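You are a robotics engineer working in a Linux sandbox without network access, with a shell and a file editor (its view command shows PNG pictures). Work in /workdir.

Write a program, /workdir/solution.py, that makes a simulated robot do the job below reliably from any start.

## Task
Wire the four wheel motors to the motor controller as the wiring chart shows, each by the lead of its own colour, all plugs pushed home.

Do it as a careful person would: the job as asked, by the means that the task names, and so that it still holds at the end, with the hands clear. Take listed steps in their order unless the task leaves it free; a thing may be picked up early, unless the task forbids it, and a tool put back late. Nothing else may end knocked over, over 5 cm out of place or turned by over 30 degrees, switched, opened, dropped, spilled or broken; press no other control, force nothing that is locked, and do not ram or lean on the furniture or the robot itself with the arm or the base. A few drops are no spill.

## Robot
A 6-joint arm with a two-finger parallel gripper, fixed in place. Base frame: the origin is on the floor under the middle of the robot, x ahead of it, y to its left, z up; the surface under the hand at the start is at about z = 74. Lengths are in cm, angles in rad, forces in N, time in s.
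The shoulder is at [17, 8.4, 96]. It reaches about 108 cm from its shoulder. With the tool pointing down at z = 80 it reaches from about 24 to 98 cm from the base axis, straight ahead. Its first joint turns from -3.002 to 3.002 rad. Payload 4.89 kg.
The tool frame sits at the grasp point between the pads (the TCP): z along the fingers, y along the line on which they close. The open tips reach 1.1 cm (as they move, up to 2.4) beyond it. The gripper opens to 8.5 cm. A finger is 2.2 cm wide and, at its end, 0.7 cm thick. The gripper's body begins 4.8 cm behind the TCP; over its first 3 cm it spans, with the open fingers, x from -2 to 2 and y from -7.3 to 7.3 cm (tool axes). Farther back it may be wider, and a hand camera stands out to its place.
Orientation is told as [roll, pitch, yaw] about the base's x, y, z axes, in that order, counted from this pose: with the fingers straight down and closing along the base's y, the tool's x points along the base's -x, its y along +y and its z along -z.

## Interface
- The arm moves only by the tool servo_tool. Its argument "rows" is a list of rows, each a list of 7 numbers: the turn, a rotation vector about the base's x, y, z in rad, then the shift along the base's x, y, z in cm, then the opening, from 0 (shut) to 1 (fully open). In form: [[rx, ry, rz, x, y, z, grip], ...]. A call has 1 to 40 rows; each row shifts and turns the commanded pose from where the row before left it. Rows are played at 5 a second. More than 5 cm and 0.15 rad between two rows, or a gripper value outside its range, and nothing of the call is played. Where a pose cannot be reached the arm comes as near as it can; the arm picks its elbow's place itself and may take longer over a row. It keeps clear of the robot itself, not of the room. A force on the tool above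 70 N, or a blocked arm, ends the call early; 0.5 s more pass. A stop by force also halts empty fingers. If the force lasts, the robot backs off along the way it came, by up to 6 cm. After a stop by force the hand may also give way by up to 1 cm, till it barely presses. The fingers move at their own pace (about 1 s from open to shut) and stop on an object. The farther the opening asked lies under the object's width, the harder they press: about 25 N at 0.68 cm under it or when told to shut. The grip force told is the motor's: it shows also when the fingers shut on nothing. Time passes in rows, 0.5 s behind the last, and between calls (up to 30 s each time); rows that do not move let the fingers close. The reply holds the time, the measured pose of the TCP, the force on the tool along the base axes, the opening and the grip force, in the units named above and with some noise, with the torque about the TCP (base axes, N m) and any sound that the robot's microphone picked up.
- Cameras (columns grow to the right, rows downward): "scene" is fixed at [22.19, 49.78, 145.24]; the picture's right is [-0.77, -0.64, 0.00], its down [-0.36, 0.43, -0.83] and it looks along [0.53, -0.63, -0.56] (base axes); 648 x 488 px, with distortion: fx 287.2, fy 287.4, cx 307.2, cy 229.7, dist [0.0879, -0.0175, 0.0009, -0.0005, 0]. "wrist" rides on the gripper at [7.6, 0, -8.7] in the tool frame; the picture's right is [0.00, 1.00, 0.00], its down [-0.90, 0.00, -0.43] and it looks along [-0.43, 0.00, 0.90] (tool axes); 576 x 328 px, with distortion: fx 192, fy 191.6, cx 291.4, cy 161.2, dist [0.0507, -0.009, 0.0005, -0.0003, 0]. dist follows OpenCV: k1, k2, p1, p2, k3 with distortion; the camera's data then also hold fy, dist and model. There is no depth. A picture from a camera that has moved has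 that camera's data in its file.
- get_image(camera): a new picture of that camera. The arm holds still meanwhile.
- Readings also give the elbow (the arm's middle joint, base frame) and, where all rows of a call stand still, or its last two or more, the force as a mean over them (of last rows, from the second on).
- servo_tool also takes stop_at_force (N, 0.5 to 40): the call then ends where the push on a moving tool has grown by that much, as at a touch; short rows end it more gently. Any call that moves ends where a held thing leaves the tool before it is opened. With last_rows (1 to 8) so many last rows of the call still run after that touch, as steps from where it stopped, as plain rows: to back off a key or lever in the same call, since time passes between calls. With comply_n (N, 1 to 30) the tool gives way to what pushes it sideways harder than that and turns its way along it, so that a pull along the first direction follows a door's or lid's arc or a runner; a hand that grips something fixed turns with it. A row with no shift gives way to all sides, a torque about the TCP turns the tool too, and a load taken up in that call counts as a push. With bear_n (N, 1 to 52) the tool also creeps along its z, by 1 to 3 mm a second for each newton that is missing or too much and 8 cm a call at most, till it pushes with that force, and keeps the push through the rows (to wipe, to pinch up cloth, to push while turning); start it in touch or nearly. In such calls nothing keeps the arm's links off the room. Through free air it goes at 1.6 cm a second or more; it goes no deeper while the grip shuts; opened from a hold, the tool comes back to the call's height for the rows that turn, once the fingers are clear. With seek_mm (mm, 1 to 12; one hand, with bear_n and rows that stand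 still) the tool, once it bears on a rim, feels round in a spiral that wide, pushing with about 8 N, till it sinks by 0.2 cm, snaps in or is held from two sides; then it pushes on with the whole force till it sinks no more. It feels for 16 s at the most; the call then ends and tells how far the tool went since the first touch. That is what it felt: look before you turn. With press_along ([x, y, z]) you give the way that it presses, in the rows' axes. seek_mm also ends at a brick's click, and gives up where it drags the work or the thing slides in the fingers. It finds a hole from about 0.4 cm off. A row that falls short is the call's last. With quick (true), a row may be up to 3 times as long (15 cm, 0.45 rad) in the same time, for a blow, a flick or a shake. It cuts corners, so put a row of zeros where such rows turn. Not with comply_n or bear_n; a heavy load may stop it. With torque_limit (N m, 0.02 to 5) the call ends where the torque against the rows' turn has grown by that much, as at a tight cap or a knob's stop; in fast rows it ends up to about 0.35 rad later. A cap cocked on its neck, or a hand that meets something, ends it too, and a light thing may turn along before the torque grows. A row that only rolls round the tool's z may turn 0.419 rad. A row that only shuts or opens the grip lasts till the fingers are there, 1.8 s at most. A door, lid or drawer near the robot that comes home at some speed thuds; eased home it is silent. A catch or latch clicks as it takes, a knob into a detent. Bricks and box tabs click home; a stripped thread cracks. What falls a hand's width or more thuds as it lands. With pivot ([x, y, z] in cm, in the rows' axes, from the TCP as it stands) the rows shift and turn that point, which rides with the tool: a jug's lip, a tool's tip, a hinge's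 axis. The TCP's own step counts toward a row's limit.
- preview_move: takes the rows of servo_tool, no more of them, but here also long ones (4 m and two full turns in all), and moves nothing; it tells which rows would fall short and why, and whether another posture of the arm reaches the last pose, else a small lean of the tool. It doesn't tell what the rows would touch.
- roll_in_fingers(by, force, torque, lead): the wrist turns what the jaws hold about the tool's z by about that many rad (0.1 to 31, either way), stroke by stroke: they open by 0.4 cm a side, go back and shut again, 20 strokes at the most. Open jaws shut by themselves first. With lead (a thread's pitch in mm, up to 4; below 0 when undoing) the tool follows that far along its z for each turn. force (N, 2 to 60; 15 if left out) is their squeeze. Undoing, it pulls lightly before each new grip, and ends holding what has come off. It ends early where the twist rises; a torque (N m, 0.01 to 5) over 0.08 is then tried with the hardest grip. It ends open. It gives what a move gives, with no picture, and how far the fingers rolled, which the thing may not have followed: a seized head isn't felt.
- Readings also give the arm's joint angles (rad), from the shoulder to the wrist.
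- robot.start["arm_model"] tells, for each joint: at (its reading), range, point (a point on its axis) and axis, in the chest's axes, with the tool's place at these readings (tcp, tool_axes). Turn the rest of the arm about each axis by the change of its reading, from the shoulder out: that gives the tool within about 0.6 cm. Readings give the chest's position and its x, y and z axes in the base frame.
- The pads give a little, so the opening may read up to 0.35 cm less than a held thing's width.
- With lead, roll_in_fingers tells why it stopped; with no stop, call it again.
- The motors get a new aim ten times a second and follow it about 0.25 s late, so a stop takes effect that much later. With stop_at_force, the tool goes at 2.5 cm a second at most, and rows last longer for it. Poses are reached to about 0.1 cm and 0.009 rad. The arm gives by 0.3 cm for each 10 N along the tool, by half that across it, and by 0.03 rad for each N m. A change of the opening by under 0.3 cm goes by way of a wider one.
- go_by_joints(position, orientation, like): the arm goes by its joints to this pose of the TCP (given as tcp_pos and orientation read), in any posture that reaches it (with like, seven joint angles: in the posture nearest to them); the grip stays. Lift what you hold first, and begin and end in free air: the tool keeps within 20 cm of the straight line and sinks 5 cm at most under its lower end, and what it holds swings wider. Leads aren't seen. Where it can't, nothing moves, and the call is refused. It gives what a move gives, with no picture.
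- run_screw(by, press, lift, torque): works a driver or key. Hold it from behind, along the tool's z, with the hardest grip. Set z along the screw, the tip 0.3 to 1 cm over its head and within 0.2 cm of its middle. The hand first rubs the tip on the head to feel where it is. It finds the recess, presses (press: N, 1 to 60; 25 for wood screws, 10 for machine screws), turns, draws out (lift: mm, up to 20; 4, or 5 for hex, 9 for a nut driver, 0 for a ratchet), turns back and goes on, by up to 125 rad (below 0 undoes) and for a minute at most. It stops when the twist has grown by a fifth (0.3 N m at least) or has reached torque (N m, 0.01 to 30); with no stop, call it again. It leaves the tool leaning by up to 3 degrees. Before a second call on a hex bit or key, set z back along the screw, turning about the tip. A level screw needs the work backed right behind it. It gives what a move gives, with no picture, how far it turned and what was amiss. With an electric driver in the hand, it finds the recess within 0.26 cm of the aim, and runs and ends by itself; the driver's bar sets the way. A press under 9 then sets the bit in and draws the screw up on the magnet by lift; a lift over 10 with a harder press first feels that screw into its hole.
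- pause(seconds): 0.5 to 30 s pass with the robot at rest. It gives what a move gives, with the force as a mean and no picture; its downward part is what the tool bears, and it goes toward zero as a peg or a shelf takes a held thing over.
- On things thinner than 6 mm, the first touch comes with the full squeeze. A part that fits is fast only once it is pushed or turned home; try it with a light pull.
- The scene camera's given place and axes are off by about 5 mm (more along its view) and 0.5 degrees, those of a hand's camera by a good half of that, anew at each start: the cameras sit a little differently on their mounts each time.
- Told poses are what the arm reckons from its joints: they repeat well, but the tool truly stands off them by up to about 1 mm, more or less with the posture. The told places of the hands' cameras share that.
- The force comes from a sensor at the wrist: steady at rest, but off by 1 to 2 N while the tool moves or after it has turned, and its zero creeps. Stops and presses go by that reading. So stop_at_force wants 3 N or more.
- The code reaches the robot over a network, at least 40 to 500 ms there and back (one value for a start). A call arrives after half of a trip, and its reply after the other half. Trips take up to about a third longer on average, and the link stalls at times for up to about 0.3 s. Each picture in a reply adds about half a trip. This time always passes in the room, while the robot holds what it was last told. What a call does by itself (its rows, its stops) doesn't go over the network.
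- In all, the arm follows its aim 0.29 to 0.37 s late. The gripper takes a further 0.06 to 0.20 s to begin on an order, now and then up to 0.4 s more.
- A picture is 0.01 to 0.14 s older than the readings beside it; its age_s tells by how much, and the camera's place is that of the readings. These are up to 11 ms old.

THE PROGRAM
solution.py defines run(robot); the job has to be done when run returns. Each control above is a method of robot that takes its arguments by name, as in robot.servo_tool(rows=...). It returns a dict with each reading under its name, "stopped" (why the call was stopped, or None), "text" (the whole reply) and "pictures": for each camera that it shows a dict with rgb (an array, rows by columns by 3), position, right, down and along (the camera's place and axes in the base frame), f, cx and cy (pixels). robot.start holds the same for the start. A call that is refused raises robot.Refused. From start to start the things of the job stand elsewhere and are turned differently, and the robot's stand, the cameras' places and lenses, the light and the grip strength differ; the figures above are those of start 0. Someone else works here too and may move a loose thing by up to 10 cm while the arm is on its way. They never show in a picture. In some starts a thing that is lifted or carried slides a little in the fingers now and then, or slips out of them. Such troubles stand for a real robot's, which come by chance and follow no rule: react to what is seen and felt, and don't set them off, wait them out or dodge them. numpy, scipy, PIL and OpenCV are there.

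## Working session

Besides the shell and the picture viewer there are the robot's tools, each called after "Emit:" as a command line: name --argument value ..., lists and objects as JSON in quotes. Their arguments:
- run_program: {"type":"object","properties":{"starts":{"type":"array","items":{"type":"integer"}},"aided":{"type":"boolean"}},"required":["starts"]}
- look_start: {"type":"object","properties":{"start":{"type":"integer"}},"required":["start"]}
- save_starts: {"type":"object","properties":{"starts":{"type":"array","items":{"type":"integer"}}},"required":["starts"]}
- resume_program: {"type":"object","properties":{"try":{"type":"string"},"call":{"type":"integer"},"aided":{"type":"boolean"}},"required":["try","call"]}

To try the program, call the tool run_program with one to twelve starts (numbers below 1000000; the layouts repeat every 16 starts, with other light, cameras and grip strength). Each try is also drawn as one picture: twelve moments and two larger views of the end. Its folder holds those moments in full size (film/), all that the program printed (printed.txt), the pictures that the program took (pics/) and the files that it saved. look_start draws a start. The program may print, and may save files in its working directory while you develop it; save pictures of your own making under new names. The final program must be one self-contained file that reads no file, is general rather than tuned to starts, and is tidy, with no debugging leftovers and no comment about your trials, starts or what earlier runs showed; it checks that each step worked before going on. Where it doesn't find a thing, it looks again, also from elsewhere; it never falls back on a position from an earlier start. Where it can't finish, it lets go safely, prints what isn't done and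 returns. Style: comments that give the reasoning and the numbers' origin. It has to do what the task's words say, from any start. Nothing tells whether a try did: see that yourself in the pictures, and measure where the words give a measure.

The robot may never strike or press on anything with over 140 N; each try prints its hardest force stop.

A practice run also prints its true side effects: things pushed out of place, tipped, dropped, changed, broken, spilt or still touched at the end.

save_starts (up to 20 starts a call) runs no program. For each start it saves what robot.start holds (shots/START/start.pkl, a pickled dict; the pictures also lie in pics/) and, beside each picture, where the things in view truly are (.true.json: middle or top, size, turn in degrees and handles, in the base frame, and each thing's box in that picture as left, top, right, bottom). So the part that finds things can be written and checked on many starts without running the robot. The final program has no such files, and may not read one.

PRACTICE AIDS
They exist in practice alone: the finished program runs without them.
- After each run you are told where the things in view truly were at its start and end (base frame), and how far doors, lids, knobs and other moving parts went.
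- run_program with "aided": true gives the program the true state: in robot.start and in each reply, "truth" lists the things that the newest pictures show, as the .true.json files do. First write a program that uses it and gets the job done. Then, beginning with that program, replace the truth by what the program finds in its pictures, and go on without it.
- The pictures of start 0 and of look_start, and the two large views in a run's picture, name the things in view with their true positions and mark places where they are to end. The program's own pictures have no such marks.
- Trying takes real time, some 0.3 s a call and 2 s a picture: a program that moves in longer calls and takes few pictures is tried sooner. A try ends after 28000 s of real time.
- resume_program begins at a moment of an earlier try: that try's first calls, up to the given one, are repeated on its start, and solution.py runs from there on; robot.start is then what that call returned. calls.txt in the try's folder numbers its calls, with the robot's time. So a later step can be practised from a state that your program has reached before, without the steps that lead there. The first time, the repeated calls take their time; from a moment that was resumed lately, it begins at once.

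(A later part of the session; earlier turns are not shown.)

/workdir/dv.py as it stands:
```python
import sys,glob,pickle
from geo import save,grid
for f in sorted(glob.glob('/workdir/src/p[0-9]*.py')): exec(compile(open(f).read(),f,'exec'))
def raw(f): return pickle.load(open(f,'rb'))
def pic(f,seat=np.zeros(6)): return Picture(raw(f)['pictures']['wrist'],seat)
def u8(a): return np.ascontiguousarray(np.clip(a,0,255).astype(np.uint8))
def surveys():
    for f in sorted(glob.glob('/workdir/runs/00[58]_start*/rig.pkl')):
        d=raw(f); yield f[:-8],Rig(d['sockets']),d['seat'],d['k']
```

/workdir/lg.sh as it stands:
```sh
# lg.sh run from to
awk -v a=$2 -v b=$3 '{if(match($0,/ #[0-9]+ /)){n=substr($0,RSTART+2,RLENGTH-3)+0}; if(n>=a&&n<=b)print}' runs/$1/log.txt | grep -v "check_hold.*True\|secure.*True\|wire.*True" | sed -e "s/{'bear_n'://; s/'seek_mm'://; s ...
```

Emit:
run_program --starts '[48,49,51,54,59,60,61,62]' --aided true

```text
start 48: the program ran to its end; ended at 666 s after 391 calls; force stops 0; side effects: none; picture: runs/013_start48/film.png
truly, at the start (base frame, cm): red motor lead middle [58.7, -17.0, 74.3]; red plug middle [76.3, -10.9, 74.8], turned -122.0 degrees; red plug middle [60.8, -35.5, 74.7], turned -122.0 degrees; yellow motor lead middle [72.0, -13.1, 74.3]; yellow plug middle [84.2, -16.4, 74.7], turned -154.0 degrees; yellow plug middle [67.0, -24.7, 74.7], turned -154.0 degrees; green motor lead middle [26.4, -65.0, 74.4]; green plug middle [33.0, -75.6, 74.7], turned -98.0 degrees; green plug middle [36.4, -57.0, 74.8], turned -98.0 degrees; blue motor lead middle [28.1, -64.2, 74.3]; blue plug middle [30.7, -83.1, 74.7], turned -127.0 degrees; blue plug middle [45.2, -58.0, 74.7], turned -120.0 degrees
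truly, at the end (base frame, cm): red motor lead middle [59.2, -31.1, 76.3]; red plug middle [78.4, -26.1, 80.0], turned -135.0 degrees; red plug middle [54.9, -49.6, 79.5], turned -135.0 degrees; yellow motor lead middle [58.8, -33.3, 77.3]; yellow plug middle [69.2, -35.3, 80.1], turned -134.0 degrees; yellow plug middle [61.2, -43.2, 79.5], turned -134.0 degrees; green motor lead middle [45.3, -48.0, 78.5]; green plug middle [43.7, -60.7, 80.1], turned -134.0 degrees; green plug middle [58.0, -46.4, 79.5], turned -135.0 degrees; blue motor lead middle [34.8, -52.9, 76.7]; blue plug middle [34.5, -69.9, 80.1], turned -134.0 degrees; blue plug middle [51.6, -52.8, 79.6], turned -134.0 degrees
All eight plugs are home.
cpu 18 mem 205 pics 103 press_home+@94 review@95

start 49: the program ran to its end; ended at 600 s after 383 calls; force stops 0; side effects: none; picture: runs/013_start49/film.png
truly, at the start (base frame, cm): red motor lead middle [55.9, -16.7, 74.3]; red plug middle [73.7, -11.5, 74.7], turned -125.0 degrees; red plug middle [57.2, -35.3, 74.7], turned -125.0 degrees; yellow motor lead middle [77.4, -13.4, 74.3]; yellow plug middle [89.7, -14.7, 74.7], turned -146.0 degrees; yellow plug middle [73.9, -25.4, 74.7], turned -146.0 degrees; green motor lead middle [24.5, -48.5, 74.3]; green plug middle [24.5, -61.1, 74.7], turned -131.0 degrees; green plug middle [37.0, -46.8, 74.7], turned -131.0 degrees; blue motor lead middle [21.9, -47.7, 74.3]; blue plug middle [22.8, -66.2, 74.7], turned -126.0 degrees; blue plug middle [39.8, -42.7, 74.7], turned -126.0 degrees
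truly, at the end (base frame, cm): red motor lead middle [59.6, -23.5, 76.4]; red plug middle [78.4, -19.0, 80.1], turned -135.0 degrees; red plug middle [54.9, -42.5, 79.6], turned -136.0 degrees; yellow motor lead middle [59.1, -25.8, 78.3]; yellow plug middle [69.2, -28.2, 80.0], turned -135.0 degrees; yellow plug middle [61.2, -36.2, 79.5], turned -133.0 degrees; green motor lead middle [45.2, -40.8, 78.8]; green plug middle [43.7, -53.6, 80.1], turned -135.0 degrees; green plug middle [58.1, -39.3, 79.5], turned -136.0 degrees; blue motor lead middle [34.7, -45.8, 76.4]; blue plug middle [34.6, -62.8, 80.0], turned -135.0 degrees; blue plug middle [51.6, -45.7, 79.6], turned -134.0 degrees
All eight plugs are home.
cpu 19 mem 205 pics 101 draw_clear+@21

start 51: the program ran to its end; ended at 870 s after 449 calls; force stops 0; side effects: none; picture: runs/013_start51/film.png
truly, at the start (base frame, cm): red motor lead middle [47.9, -15.4, 73.7]; red plug middle [65.9, -19.6, 74.7], turned -154.0 degrees; red plug middle [39.9, -32.0, 74.7], turned -154.0 degrees; yellow motor lead middle [62.7, -16.6, 74.3]; yellow plug middle [75.2, -18.1, 74.7], turned -146.0 degrees; yellow plug middle [59.5, -28.8, 74.7], turned -146.0 degrees; green motor lead middle [21.1, -52.4, 74.3]; blue motor lead middle [15.1, -50.1, 74.0]; blue plug middle [19.8, -68.1, 74.7], turned -114.0 degrees; blue plug middle [31.7, -41.7, 74.7], turned -114.0 degrees
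truly, at the end (base frame, cm): red motor lead middle [52.4, -30.8, 76.4]; red plug middle [71.3, -26.1, 80.1], turned -135.0 degrees; red plug middle [47.8, -49.6, 79.5], turned -135.0 degrees; yellow motor lead middle [51.8, -32.9, 77.7]; yellow plug middle [62.1, -35.3, 79.9], turned -136.0 degrees; yellow plug middle [54.1, -43.2, 79.5], turned -135.0 degrees; green motor lead middle [38.2, -48.0, 78.3]; green plug middle [36.6, -60.7, 80.0], turned -134.0 degrees; green plug middle [51.0, -46.4, 79.5], turned -135.0 degrees; blue motor lead middle [27.5, -52.9, 76.7]; blue plug middle [27.5, -69.8, 80.1], turned -137.0 degrees; blue plug middle [44.6, -52.8, 79.5], turned -133.0 degrees
All eight plugs are home.
cpu 22 mem 205 pics 118 draw_clear+@50 pinch@83 wire@83 press_home+@108 review@110

start 54: the program ran to its end; ended at 746 s after 388 calls; force stops 0; side effects: none; picture: runs/013_start54/film.png
truly, at the start (base frame, cm): red motor lead middle [52.3, -11.4, 74.3]; red plug middle [70.8, -13.3, 74.7], turned -147.0 degrees; red plug middle [46.5, -29.0, 74.7], turned -147.0 degrees; yellow motor lead middle [52.7, -19.7, 74.3]; yellow plug middle [64.1, -14.3, 74.7], turned -114.0 degrees; yellow plug middle [56.5, -31.7, 74.7], turned -114.0 degrees; green motor lead middle [21.3, -35.0, 74.2]; green plug middle [20.9, -47.6, 74.8], turned -133.0 degrees; green plug middle [33.9, -33.8, 74.7], turned -133.0 degrees; blue motor lead middle [25.3, -46.5, 74.3]; blue plug middle [30.0, -65.2, 74.7], turned -116.0 degrees; blue plug middle [42.9, -39.3, 74.7], turned -116.0 degrees
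truly, at the end (base frame, cm): red motor lead middle [55.9, -20.0, 76.3]; red plug middle [74.9, -15.5, 80.0], turned -135.0 degrees; red plug middle [51.4, -38.9, 79.6], turned -136.0 degrees; yellow motor lead middle [55.2, -22.5, 77.8]; yellow plug middle [65.6, -24.7, 80.1], turned -133.0 degrees; yellow plug middle [57.6, -32.6, 79.4], turned -133.0 degrees; green motor lead middle [41.7, -37.3, 78.5]; green plug middle [40.2, -50.1, 79.9], turned -135.0 degrees; green plug middle [54.5, -35.8, 79.5], turned -135.0 degrees; blue motor lead middle [30.9, -41.4, 76.8]; blue plug middle [31.0, -59.3, 80.1], turned -136.0 degrees; blue plug middle [48.2, -42.1, 79.5], turned -135.0 degrees
All eight plugs are home.
cpu 20 mem 205 pics 102 draw_clear+@49

start 59: the program ran to its end; ended at 545 s after 361 calls; force stops 0; side effects: none; picture: runs/013_start59/film.png
truly, at the start (base frame, cm): red motor lead middle [41.4, -12.5, 74.3]; red plug middle [59.7, -15.9, 74.7], turned -150.0 degrees; red plug middle [34.2, -29.7, 74.7], turned -151.0 degrees; yellow motor lead middle [52.6, -11.2, 74.3]; yellow plug middle [64.9, -8.1, 74.7], turned -124.0 degrees; yellow plug middle [54.1, -23.8, 74.7], turned -125.0 degrees; green motor lead middle [8.9, -61.6, 74.3]; green plug middle [14.2, -73.1, 74.7], turned -107.0 degrees; green plug middle [19.7, -54.9, 74.7], turned -107.0 degrees; blue motor lead middle [7.7, -48.9, 74.3]; blue plug middle [9.0, -67.5, 74.8], turned -124.0 degrees; blue plug middle [25.6, -43.6, 74.7], turned -125.0 degrees
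truly, at the end (base frame, cm): red motor lead middle [44.9, -24.0, 76.8]; red plug middle [64.2, -19.0, 80.1], turned -135.0 degrees; red plug middle [40.7, -42.5, 79.5], turned -136.0 degrees; yellow motor lead middle [45.2, -25.7, 77.3]; yellow plug middle [55.0, -28.2, 80.1], turned -135.0 degrees; yellow plug middle [47.1, -36.2, 79.5], turned -135.0 degrees; green motor lead middle [31.2, -40.7, 78.9]; green plug middle [29.6, -53.6, 80.1], turned -136.0 degrees; green plug middle [43.9, -39.3, 79.6], turned -136.0 degrees; blue motor lead middle [20.8, -45.7, 76.5]; blue plug middle [20.4, -62.8, 80.1], turned -135.0 degrees; blue plug middle [37.5, -45.7, 79.5], turned -135.0 degrees
All eight plugs are home.
cpu 16 mem 205 pics 97

start 60: the program ran to its end; ended at 762 s after 416 calls; force stops 0; side effects: none; picture: runs/013_start60/film.png
truly, at the start (base frame, cm): red motor lead middle [48.3, -19.4, 74.3]; red plug middle [66.7, -17.1, 74.7], turned -134.0 degrees; red plug middle [46.5, -38.0, 74.7], turned -134.0 degrees; yellow motor lead middle [59.9, -11.9, 74.4]; yellow plug middle [71.9, -13.8, 74.7], turned -150.0 degrees; yellow plug middle [57.3, -24.1, 74.7], turned -144.0 degrees; green motor lead middle [16.0, -40.1, 74.3]; green plug middle [20.5, -51.2, 74.7], turned -108.0 degrees; green plug middle [27.3, -35.1, 74.7], turned -114.0 degrees; blue motor lead middle [16.7, -45.3, 74.2]; blue plug middle [8.0, -61.1, 74.7], turned -154.0 degrees; blue plug middle [34.7, -50.7, 74.7], turned -158.0 degrees
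truly, at the end (base frame, cm): red motor lead middle [48.9, -27.2, 76.3]; red plug middle [67.8, -22.6, 80.0], turned -135.0 degrees; red plug middle [44.3, -46.0, 79.5], turned -135.0 degrees; yellow motor lead middle [48.2, -29.2, 78.5]; yellow plug middle [58.6, -31.7, 80.1], turned -135.0 degrees; yellow plug middle [50.6, -39.7, 79.5], turned -135.0 degrees; green motor lead middle [34.7, -44.3, 78.6]; green plug middle [33.1, -57.2, 80.1], turned -136.0 degrees; green plug middle [47.5, -42.9, 79.5], turned -135.0 degrees; blue motor lead middle [24.2, -49.3, 76.5]; blue plug middle [23.9, -66.4, 80.1], turned -135.0 degrees; blue plug middle [41.1, -49.2, 79.5], turned -135.0 degrees
All eight plugs are home.
cpu 20 mem 205 pics 109 pinch@77 wire@77 draw_clear+@83

start 61: the program ran to its end; ended at 671 s after 386 calls; force stops 0; side effects: none; picture: runs/013_start61/film.png
truly, at the start (base frame, cm): red motor lead middle [63.4, -6.2, 73.2]; red plug middle [81.7, -5.3, 74.7], turned -139.0 degrees; red plug middle [60.3, -24.2, 74.7], turned -139.0 degrees; yellow motor lead middle [80.2, -15.5, 74.3]; yellow plug middle [92.9, -14.8, 74.7], turned -136.0 degrees; yellow plug middle [79.2, -28.1, 74.7], turned -136.0 degrees; green motor lead middle [32.7, -55.2, 74.3]; green plug middle [30.2, -67.6, 74.7], turned -143.0 degrees; green plug middle [45.3, -56.1, 74.7], turned -143.0 degrees; blue motor lead middle [33.3, -41.6, 74.3]; blue plug middle [32.0, -60.2, 74.8], turned -134.0 degrees; blue plug middle [51.8, -38.9, 74.7], turned -133.0 degrees
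truly, at the end (base frame, cm): red motor lead middle [63.0, -27.2, 76.5]; red plug middle [81.9, -22.5, 80.1], turned -135.0 degrees; red plug middle [58.4, -46.0, 79.6], turned -135.0 degrees; yellow motor lead middle [62.2, -29.4, 78.5]; yellow plug middle [72.7, -31.7, 80.1], turned -134.0 degrees; yellow plug middle [64.7, -39.7, 79.6], turned -133.0 degrees; green motor lead middle [48.8, -44.2, 78.7]; green plug middle [47.3, -57.1, 80.1], turned -137.0 degrees; green plug middle [61.6, -42.9, 79.5], turned -135.0 degrees; blue motor lead middle [38.5, -49.3, 76.5]; blue plug middle [38.0, -66.3, 80.1], turned -134.0 degrees; blue plug middle [55.2, -49.2, 79.5], turned -134.0 degrees
All eight plugs are home.
cpu 19 mem 205 pics 101 draw_clear+@21

start 62: the program ran to its end; ended at 756 s after 482 calls; force stops 0; side effects: none; picture: runs/013_start62/film.png
truly, at the start (base frame, cm): red motor lead middle [68.8, -8.7, 74.3]; red plug middle [87.3, -10.4, 74.7], turned -147.0 degrees; red plug middle [63.1, -26.4, 74.7], turned -147.0 degrees; yellow motor lead middle [52.0, -19.1, 74.3]; yellow plug middle [62.2, -11.6, 74.7], turned -102.0 degrees; yellow plug middle [58.2, -30.2, 74.7], turned -102.0 degrees; green motor lead middle [32.3, -43.7, 74.3]; green plug middle [36.4, -55.6, 74.7], turned -112.0 degrees; green plug middle [43.6, -38.0, 74.7], turned -112.0 degrees; blue motor lead middle [19.7, -45.1, 74.3]; blue plug middle [22.4, -63.5, 74.7], turned -120.0 degrees; blue plug middle [37.1, -38.5, 74.8], turned -121.0 degrees
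truly, at the end (base frame, cm): red motor lead middle [56.0, -20.2, 76.6]; red plug middle [74.9, -15.5, 80.0], turned -135.0 degrees; red plug middle [51.3, -38.9, 79.6], turned -135.0 degrees; yellow motor lead middle [55.7, -22.4, 76.9]; yellow plug middle [65.7, -24.6, 79.9], turned -136.0 degrees; yellow plug middle [57.7, -32.6, 79.5], turned -135.0 degrees; green motor lead middle [41.8, -37.5, 78.0]; green plug middle [40.2, -50.1, 80.0], turned -134.0 degrees; green plug middle [54.5, -35.8, 79.5], turned -135.0 degrees; blue motor lead middle [30.1, -43.2, 76.5]; blue plug middle [31.0, -59.3, 80.1], turned -135.0 degrees; blue plug middle [48.1, -42.2, 79.6], turned -133.0 degrees
All eight plugs are home.
cpu 29 mem 205 pics 120 draw_clear+@21 draw_clear+@36 press_home+@72 draw_clear+@79 draw_clear+@94
```

```bash
cd /workdir && cat tr.py t4.py; python3 tr.py '013_*'; python3 t4.py 'runs/013_*'; python3 t10.py '013_*'; sh lg.sh 013_start51 81 91; sh lg.sh 013_start60 75 84
```

```text
# track: for each socket print the true depth whenever it changes
from dv import *
for d in sorted(glob.glob('runs/'+sys.argv[1])):
    try: R=raw(d+'/rig.pkl')
    except: continue
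    rig=Rig(R['sockets']); last={}; out=[]
    for f in sorted(glob.glob(d+'/L*.pkl'))[:150]:
        T=[rig.local(np.array(t['centre'])) for t in raw(f).get('truth') or [] if 'plug' in t['name']]
        for n,s in rig.sockets.items():
            s=rig.local(s)
            for t in T:
                if np.linalg.norm(t-s-[-1.5,0,0])<0.9:
                    g=s[0]-t[0]-1.45
                    if n not in last or abs(g-last[n])>0.11:
                        if n in last or g>.15: out.append(f'{str(n)[0]}@{f[-7:-4].lstrip("0")}:{g:.2f}')
                        last[n]=g
    print(d[5:],' '.join(out))
from dv import *
np.set_printoptions(precision=2,suppress=True,linewidth=200)
for d in sorted(glob.glob(sys.argv[1])):
    R=raw(d+'/rig.pkl'); rig=Rig(R['sockets'])
    seen={}
    for f in sorted(glob.glob(d+'/L*.pkl'))[-3:]:
        for t in raw(f)['truth']:
            if 'plug' in t['name']:
                l=rig.local(np.array(t['centre'])); seen[round(l[1])]=(t['name'][0],l,t['tilt'])
    print(d); print(' '.join(f"{v[0]}{v[1]}/{v[2]}" for k,v in sorted(seen.items())))
print(raw(f)['truth'])
013_start48 
013_start49 
013_start51 
013_start54 
013_start59 
013_start60 
013_start61 
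013_start62 y@72:0.01
runs/013_start48
b[ -1.41 -30.9    6.1 ]/88 g[ -1.44 -17.89   6.1 ]/87 b[-1.46 -6.72  5.6 ]/88 r[-1.4  -2.13  5.5 ]/90 g[-1.48  2.33  5.5 ]/89 y[-1.49  6.85  5.5 ]/89 y[-1.45 18.1   6.1 ]/88 r[-1.48 31.11  6.  ]/91
runs/013_start49
b[ -1.4  -30.94   6.  ]/90 g[ -1.48 -18.     6.1 ]/87 b[-1.48 -6.82  5.6 ]/88 r[-1.42 -2.23  5.6 ]/88 g[-1.42  2.3   5.5 ]/89 y[-1.42  6.68  5.5 ]/89 y[-1.43 18.    6.  ]/89 r[-1.43 31.01  6.1 ]/87
runs/013_start51
b[ -1.45 -30.8    6.1 ]/87 g[ -1.47 -17.93   6.  ]/89 b[-1.41 -6.69  5.5 ]/91 r[-1.42 -2.16  5.5 ]/89 g[-1.42  2.36  5.5 ]/89 y[-1.5   6.82  5.5 ]/89 y[-1.44 18.06  5.9 ]/92 r[-1.46 31.07  6.1 ]/87
runs/013_start54
b[ -1.4  -31.04   6.1 ]/88 g[ -1.4  -18.03   5.9 ]/92 b[-1.4  -6.72  5.5 ]/89 r[-1.39 -2.19  5.6 ]/88 g[-1.39  2.19  5.5 ]/89 y[-1.46  6.64  5.4 ]/93 y[-1.39 17.89  6.1 ]/88 r[-1.31 30.97  6.  ]/89
runs/013_start59
b[ -1.49 -31.     6.1 ]/87 g[ -1.49 -17.99   6.1 ]/88 b[-1.49 -6.81  5.5 ]/89 r[-1.49 -2.29  5.5 ]/90 g[-1.49  2.24  5.6 ]/88 y[-1.42  6.69  5.5 ]/89 y[-1.5  17.94  6.1 ]/88 r[-1.5  30.95  6.1 ]/88
runs/013_start60
b[ -1.33 -31.05   6.1 ]/88 g[ -1.34 -18.04   6.1 ]/87 b[-1.35 -6.73  5.5 ]/90 r[-1.35 -2.2   5.5 ]/90 g[-1.29  2.25  5.5 ]/90 y[-1.36  6.71  5.5 ]/89 y[-1.37 18.02  6.1 ]/87 r[-1.31 30.96  6.  ]/90
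runs/013_start61
b[ -1.46 -31.04   6.1 ]/87 g[ -1.39 -17.96   6.1 ]/87 b[-1.39 -6.78  5.5 ]/89 r[-1.39 -2.26  5.6 ]/88 g[-1.32  2.2   5.5 ]/90 y[-1.39  6.65  5.6 ]/88 y[-1.39 17.96  6.1 ]/87 r[-1.38 30.97  6.1 ]/88
runs/013_start62
b[ -1.45 -31.07   6.1 ]/88 g[ -1.46 -18.06   6.  ]/89 b[-1.47 -6.89  5.6 ]/88 r[-1.54 -2.29  5.6 ]/88 g[-1.48  2.17  5.5 ]/89 y[-1.48  6.69  5.5 ]/89 y[-1.49 18.    5.9 ]/92 r[-1.43 30.94  6.  ]/89
[{'name': 'red motor lead', 'centre': [56.0, -20.2, 76.6], 'corners': [[64.8, -9.9, 76.2], [45.3, -28.7, 76.8], [49.8, -37.4, 79.6], [73.3, -13.9, 80.1]], 'top_z': 80.1}, {'name': 'red plug', 'centre': [74.9, -15.5, 80.0], 'size': [1.5, 1.5, 4.8], 'yaw': -135.0, 'tilt': 89, 'foot_top_z': [79.2, 80.9]}, {'name': 'red plug', 'centre': [51.3, -38.9, 79.6], 'size': [1.5, 1.5, 4.8], 'yaw': -135.0, 'tilt': 88, 'foot_top_z': [78.7, 80.4]}, {'name': 'yellow motor lead', 'centre': [55.7, -22.4, 76.9], 'corners': [[58.1, -17.2, 75.8], [50.6, -24.1, 75.6], [56.1, -31.1, 79.6], [64.1, -23.1, 79.8]], 'top_z': 79.8}, {'name': 'yellow plug', 'centre': [65.7, -24.6, 79.9], 'size': [1.5, 1.5, 4.8], 'yaw': -136.0, 'tilt': 92, 'foot_top_z': [78.9, 80.9]}, {'name': 'yellow plug', 'centre': [57.7, -32.6, 79.5], 'size': [1.5, 1.5, 4.8], 'yaw': -135.0, 'tilt': 89, 'foot_top_z': [78.7, 80.3]}, {'name': 'green motor lead', 'centre': [41.8, -37.5, 78.0], 'corners': [[47.9, -31.3, 78.1], [35.7, -42.7, 78.1], [38.6, -48.6, 80.1], [53.0, -34.3, 79.6]], 'top_z': 80.1}, {'name': 'green plug', 'centre': [40.2, -50.1, 80.0], 'size': [1.5, 1.5, 4.8], 'yaw': -134.0, 'tilt': 89, 'foot_top_z': [79.1, 81.0]}, {'name': 'green plug', 'centre': [54.5, -35.8, 79.5], 'size': [1.5, 1.5, 4.8], 'yaw': -135.0, 'tilt': 89, 'foot_top_z': [78.7, 80.4]}, {'name': 'blue motor lead', 'centre': [30.1,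 -43.2, 76.5], 'corners': [[36.2, -34.5, 75.4], [20.6, -49.1, 76.1], [29.5, -57.8, 80.1], [46.5, -40.7, 79.6]], 'top_z': 80.1}, {'name': 'blue plug', 'centre': [31.0, -59.3, 80.1], 'size': [1.5, 1.5, 4.8], 'yaw': -135.0, 'tilt': 88, 'foot_top_z': [79.2, 80.9]}, {'name': 'blue plug', 'centre': [48.1, -42.2, 79.6], 'size': [1.5, 1.5, 4.8], 'yaw': -133.0, 'tilt': 88, 'foot_top_z': [78.7, 80.4]}]
runs/013_start48
runs/013_start49
runs/013_start51
runs/013_start54
runs/013_start59
runs/013_start60
runs/013_start61
runs/013_start62
597 #81 choices ({'red': [<<run_path>.Plug object at 0x7fd89cf99d50>], 'yellow': [<<run_path>.Plug object at 0x7fd89cf98ed0>]}) -> ((67.06 y[-7.69 32.77 0.75]@45/0 yellow
604 #83 close_look (y[-7.69 32.77 0.75]@45/0) -> (y[-7.64 32.81 0.75]@44/0)
604 #83 cheapest () -> grip[-7.85 32.6 ] lean0.15 op3.2 c0.32 e0.0
617 st [-8.18 32.35 3.04] {F4} op 3.2 [1.05, 0.24, 4.04]
622 #83 pinch (grip[-7.85 32.6 ] lean0.15 op3.2 c0.32 e0.0 1.15 1.70) -> False
622 #83 wire (y[-7.69 32.77 0.75]@45/0 yellow) -> False
638 #87 choices ({'red': [<<run_path>.Plug object at 0x7fd89cf9a550>], 'yellow': [<<run_path>.Plug object at 0x7fd8b2d41e50>]}) -> ((78.43 y[-7.67 32.38 0.75]@50/0 yellow
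648 #89 close_look (y[-7.67 32.38 0.75]@50/0) -> (y[-7.64 32.44 0.75]@49/0)
648 #89 cheapest () -> grip[-7.83 32.21] lean0.15 op3.2 c0.06 e0.0
663 #89 pinch (grip[-7.83 32.21] lean0.15 op3.2 c0.06 e0.0 1.15 1.70) -> True
663 hold: fit [0. 0. 0.] tilt -0>-0 held [-0.31 -0. 1.99] true [0.1 0.04 0.05] tilt 90
678 #90 carry (yellow) -> True
678 hold: fit [0. 0. 0.] tilt 0>0 held [-0.31 -0. 1.99] true [ 0.11 -0.03 0.04] tilt 90
684 st [-3.06 18.06 7.91] {F4} op 1.48 
690 st [-2.06 18.09 8.04] 15, 3} sank ['went: [0.54, -0.51, 0.13]', 'heard: snap'] op 1.48 [-5.27, 5.78, 0.89]
692 st [-2.04 18.09 8.05] {F10} op 1.48 
692 #91 insert (yellow) -> True
508 #75 choices ({'red': [<<run_path>.Plug object at 0x7f40d553f150>], 'yellow': [<<run_path>.Plug object at 0x7f40d553d850>]}) -> ((86.26 r[-6.24 33.68 0.75]@30/0 red) (
516 #77 close_look (r[-6.24 33.68 0.75]@30/0) -> (r[-6.15 33.71 0.75]@29/0)
516 #77 cheapest () -> grip[-6.41 33.57] lean0.15 op3.2 c0.32 e0.0
527 st [-6.78 33.44 3.34] {F4} op 3.19 
532 #77 pinch (grip[-6.41 33.57] lean0.15 op3.2 c0.32 e0.0 1.15 1.70) -> False
532 #77 wire (r[-6.24 33.68 0.75]@30/0 red) -> False
547 #81 choices ({'red': [<<run_path>.Plug object at 0x7f40d553d750>], 'yellow': [<<run_path>.Plug object at 0x7f40d5dbafd0>]}) -> ((88.51 y[-10.05 33.1 0.75]@58/0 yellow
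557 #83 close_look (y[-10.05 33.1 0.75]@58/0) -> (y[-9.99 33.2 0.75]@59/0)
557 #83 cheapest () -> grip[-10.14 32.94] lean0.15 op3.2 c2.94 e3.5
557 #83 cheapest () -> grip[-13.53 26.67] lean0.03 op1.7 c0.76 e0.0
575 #83 pinch (grip[-13.53 26.67] lean0.03 op1.7 c0.76 e0.0 0.04 1.00) -> True
586 #83 draw_clear (y[-9.99 33.2 0.75]@59/0 arr13) -> True
```

View /workdir/runs/013_start62/film.png

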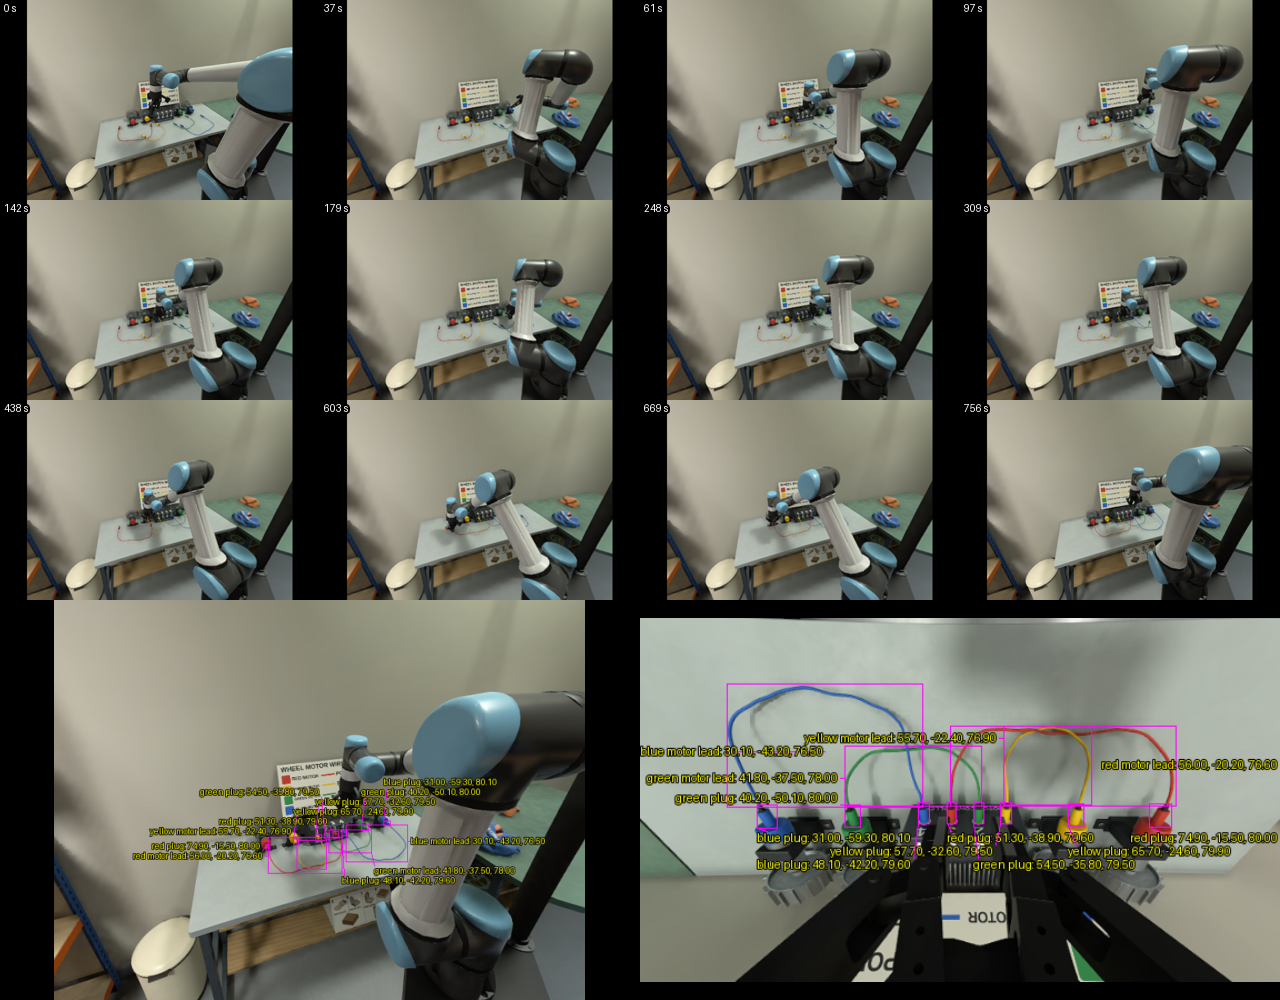

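```bash
cd /workdir && cp -r src src_bak13 && for f in src/p[0-9]*.py; do awk -v f=${f#src/} 'length>100{print f":"FNR": "$0}' $f; done; python3 -m pyflakes --version; python3 -m black --version; python3 -m pycodestyle --version
```

```text
p1_core.py:110:         # A tint is about 1 on its paint, lit or shaded, and 0 off it; 8 grey levels damp dark noise.
p1_core.py:114:         self.bare = ((np.max(list(self.tint.values()), 0) < 0.17) & (self.value > 60)).astype(np.float32)
p1_core.py:170:     tilt = (Rotation.from_rotvec(-swing * UP) * Rotation.from_matrix(end[1] @ start[1].T)).as_rotvec()
p2_rig.py:26:         """The least distance of the points from the rig, the chart and the plugs in their sockets."""
p2_rig.py:34:                           (depth + 3.8, depth + 9, left, 2.7, 8.7), (depth + 3.3, depth + 8, left, 5.1, 0.7),
p2_rig.py:40:         beyond = np.maximum(np.c_[near, left - half, 0 * top] - local, local - np.c_[far, left + half, top])
p2_rig.py:52:         around = ndimage.map_coordinates(mask, ([row, column] + 2.3 * room[row, column] * circle).T, order=0)
p2_rig.py:55:             radius = room[row, column] * ((place - picture.place) @ picture.axes[2]) / picture.focal[0]
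p2_rig.py:81:         rows = [np.array(row) for row in itertools.product(*(places[-6:] for places in caps.values()))]
p2_rig.py:174:         pixels = {name: picture.project(place) for name, place in places.items() if place is not None}
p2_rig.py:187:     for target, turn, dip, lean in ((left, -0.5, 0.6, 0.7), (left, 0, 0.95, 0.2), (left, 0.5, 0.6, 0.7),
p2_rig.py:190:                                     (right, -0.5, 0.6, 0.7), (right, 0, 0.95, 0.2), (right, 0.5, 0.6, 0.7)):
p2_rig.py:195:             sight(hand.look_from(*viewing_pose(rig.sockets[name], rig.heading + turn, 0.6, 19, 0.65)))
p3_chart.py:11:     shape = ndimage.map_coordinates(ink, middle[:, None, None] + np.tensordot(stretch, square, 1), order=1)
p3_chart.py:18:     patches = [picture.sample(picture.white, plane_grid(rig.sockets[port] + 2.35 * UP, -rig.left, -UP,
p3_chart.py:37:         words = ndimage.find_objects(ndimage.label(ink.max(0) > max(15, 0.45 * ink.max(initial=0)))[0])
p3_chart.py:50:         picture = hand.look_from(*viewing_pose(rig.point(12, left, 22), rig.heading, 0.35, distance, 1.05))
p4_plugs.py:27:         return Plug(self.colour, self.centre + change[:3] @ frame, self.axis + change[3:] @ frame[1:])
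p4_plugs.py:51:     return Plug(colour, rig.sockets[colour], rig.inward).outline(picture, -0.1, 7.8, CAP_RADIUS + 0.2)
p4_plugs.py:61:     half_length, radius = (BARREL_HALF + 1.4, 0.6) if held else (BARREL_HALF + 0.6, BARREL_RADIUS + 0.5)
p4_plugs.py:85:         return picture, np.c_[columns, rows], np.clip(2 * picture.tint[plug.colour][rows, columns] - 0.5, 0, 1)
p4_plugs.py:98:     both = np.hstack([[drawn(plug, picture, pixels), paint] for picture, pixels, paint in seen]) > 0.5
p4_plugs.py:105:     ground = picture.sample(picture.value, plug.along(-2.5) + np.outer([-2, -1.5, 1.5, 2], plug.side))
p4_plugs.py:106:     cord = plug.along(-np.linspace(3.0, 4.6, 6))[:, None] + np.outer(np.linspace(-0.4, 0.4, 9), plug.side)
p4_plugs.py:114:     beyond = [picture.sample(mask.astype(np.float32), plug.along(way * np.linspace(2.6, 4, 5))[:, None]
p4_plugs.py:126:     ray = np.array([picture.hit(pixel, UP * (BENCH + height)) for height in np.arange(BARREL_RADIUS, 10, 0.2)])
p4_plugs.py:129:     paint = np.sum([(other.sample(other.tint[colour], around) > 0.5).mean(1) for other in pictures], 0)
p4_plugs.py:142:             fill(mask, plug.outline(picture, -BARREL_HALF - 0.6, BARREL_HALF, BARREL_RADIUS + 0.2), 0)
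p4_plugs.py:147:         centre = locate([column, row], picture, pictures, colour) if picture.rays([column, row])[2] < -0.4 else None
p4_plugs.py:153:         mirrored = depth > 0 and abs(rig.local(picture.hit([column, row], rig.origin, rig.inward))[1]) < 10
p4_plugs.py:161:                                + np.outer([-0.45, 0, 0.45], plug.side)).min(1) + 1e-6 for plug in tries]
p4_plugs.py:164:         fits = [fit_plug([picture], rig, Plug(colour, centre, way * tries[best].axis), (1, 1, 0, 1, 0))
p4_plugs.py:177:              for picture in pictures for plug, overlap in find_plugs(picture, pictures, rig, colour)]
p4_plugs.py:193:     weights, least, slope = ([1] * len(pictures), 1.2, 0.35) if plug.hangs() else ([1, 0.6], 0.25, 0)
p4_plugs.py:215:     strip = plane_grid(at_height(plug.along(-2), 0.4), ahead(plug.heading), plug.side, 3.5, 1.4, 0.1)
p4_plugs.py:232:             fill(own, plug.outline(picture, -BARREL_HALF - 0.3, BARREL_HALF + 0.3, BARREL_RADIUS + 0.35), 1)
p5_job.py:33:     """A way to pinch something at `spot`, with the lowest corner of the tips `floor` over the bench."""
p5_job.py:54:     ground = plane_grid(at_height(spot, max(spot[2] - BENCH - BARREL_RADIUS, 0)), ahead(heading), leftward(heading),
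p5_job.py:68:     sides = [length * ahead(heading + turn) for length in (2, 3.5) for turn in np.arange(8) * np.pi / 4]
p5_job.py:104:                   for heading in (line, line + np.pi) for lean, dislike in ((0.03, 0), (0.25, 0.15))]
p5_job.py:135:         return Plug(self.colours[name], self.rig.sockets[name] - BARREL_HALF * self.rig.inward, self.rig.inward)
p5_job.py:144:             place = self.rig.point(-9 + share * (depth + 9), share * left, height) - axes @ CAMERA_IN_TOOL
p5_job.py:170:         pictures = [self.look_down(depth - 13, left - 6, 22.5), self.look_down(depth - 5, left + 6, 22.5)]
p5_job.py:176:                     flat = Plug(found.colour, at_height(found.centre, BARREL_RADIUS), ahead(found.heading))
p5_job.py:202:             others = [other for group in loose.values() for other in group if other.colour != colour]
p5_job.py:205:                 grips = barrel_grips(rig, plug, leads_at(pictures, plug, trace_cord(pictures, plug)))
p5_job.py:214:                 cost += 1.5 * np.linalg.norm(socket - rig.origin) + 0.4 * np.linalg.norm(plug.centre - rig.origin)
p5_job.py:217:                 cost += 5 * sum(max(7 - np.linalg.norm((course - other.centre)[:, :2], axis=1).min(), 0)
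p5_job.py:221:                     cost += 2 * max(15 - (socket - mate.centre) @ unit(plug.centre - mate.centre), 0)
p5_job.py:271:                            for weight, low, high in ((4, CORD_RADIUS, 1.1), (12, 1.2, CAP_HEIGHT + 1)))
p5_job.py:273:             crowding += 15 * sum(cover(taken, grip.spot + share * shift, moved.heading, 2.0, 2.5, 2.0, CAP_HEIGHT + 1)
p5_job.py:281:         shifts = [length * ahead(angle) for length in (5, 7, 9.5, 12) for angle in np.arange(12) * np.pi / 6]
p5_job.py:301:         self.held = Plug(plug.colour, (plug.centre - place) @ axes * [1, 0, 1], plug.axis @ axes * [1, 0, 1])
p5_job.py:320:             way = [(hand.place + 0.8 * UP, hand.axes), (hand.place + out + 1.5 * UP, hand.axes)] + way
p5_job.py:358:             if not (self.holding() and hand.move(mouth - STANDOFF * inward, axes, step=0.5, rest=2)):
p5_job.py:389:         """Push the plug on until it stands out by less than `limit`; strike it off if it is gone."""
p5_job.py:409:         for name in sorted(self.rig.plugged, key=lambda name: self.rig.sockets[name] @ self.rig.left):
python3.13: No module named pyflakes
python3.13: No module named black
python3.13: No module named pycodestyle
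```

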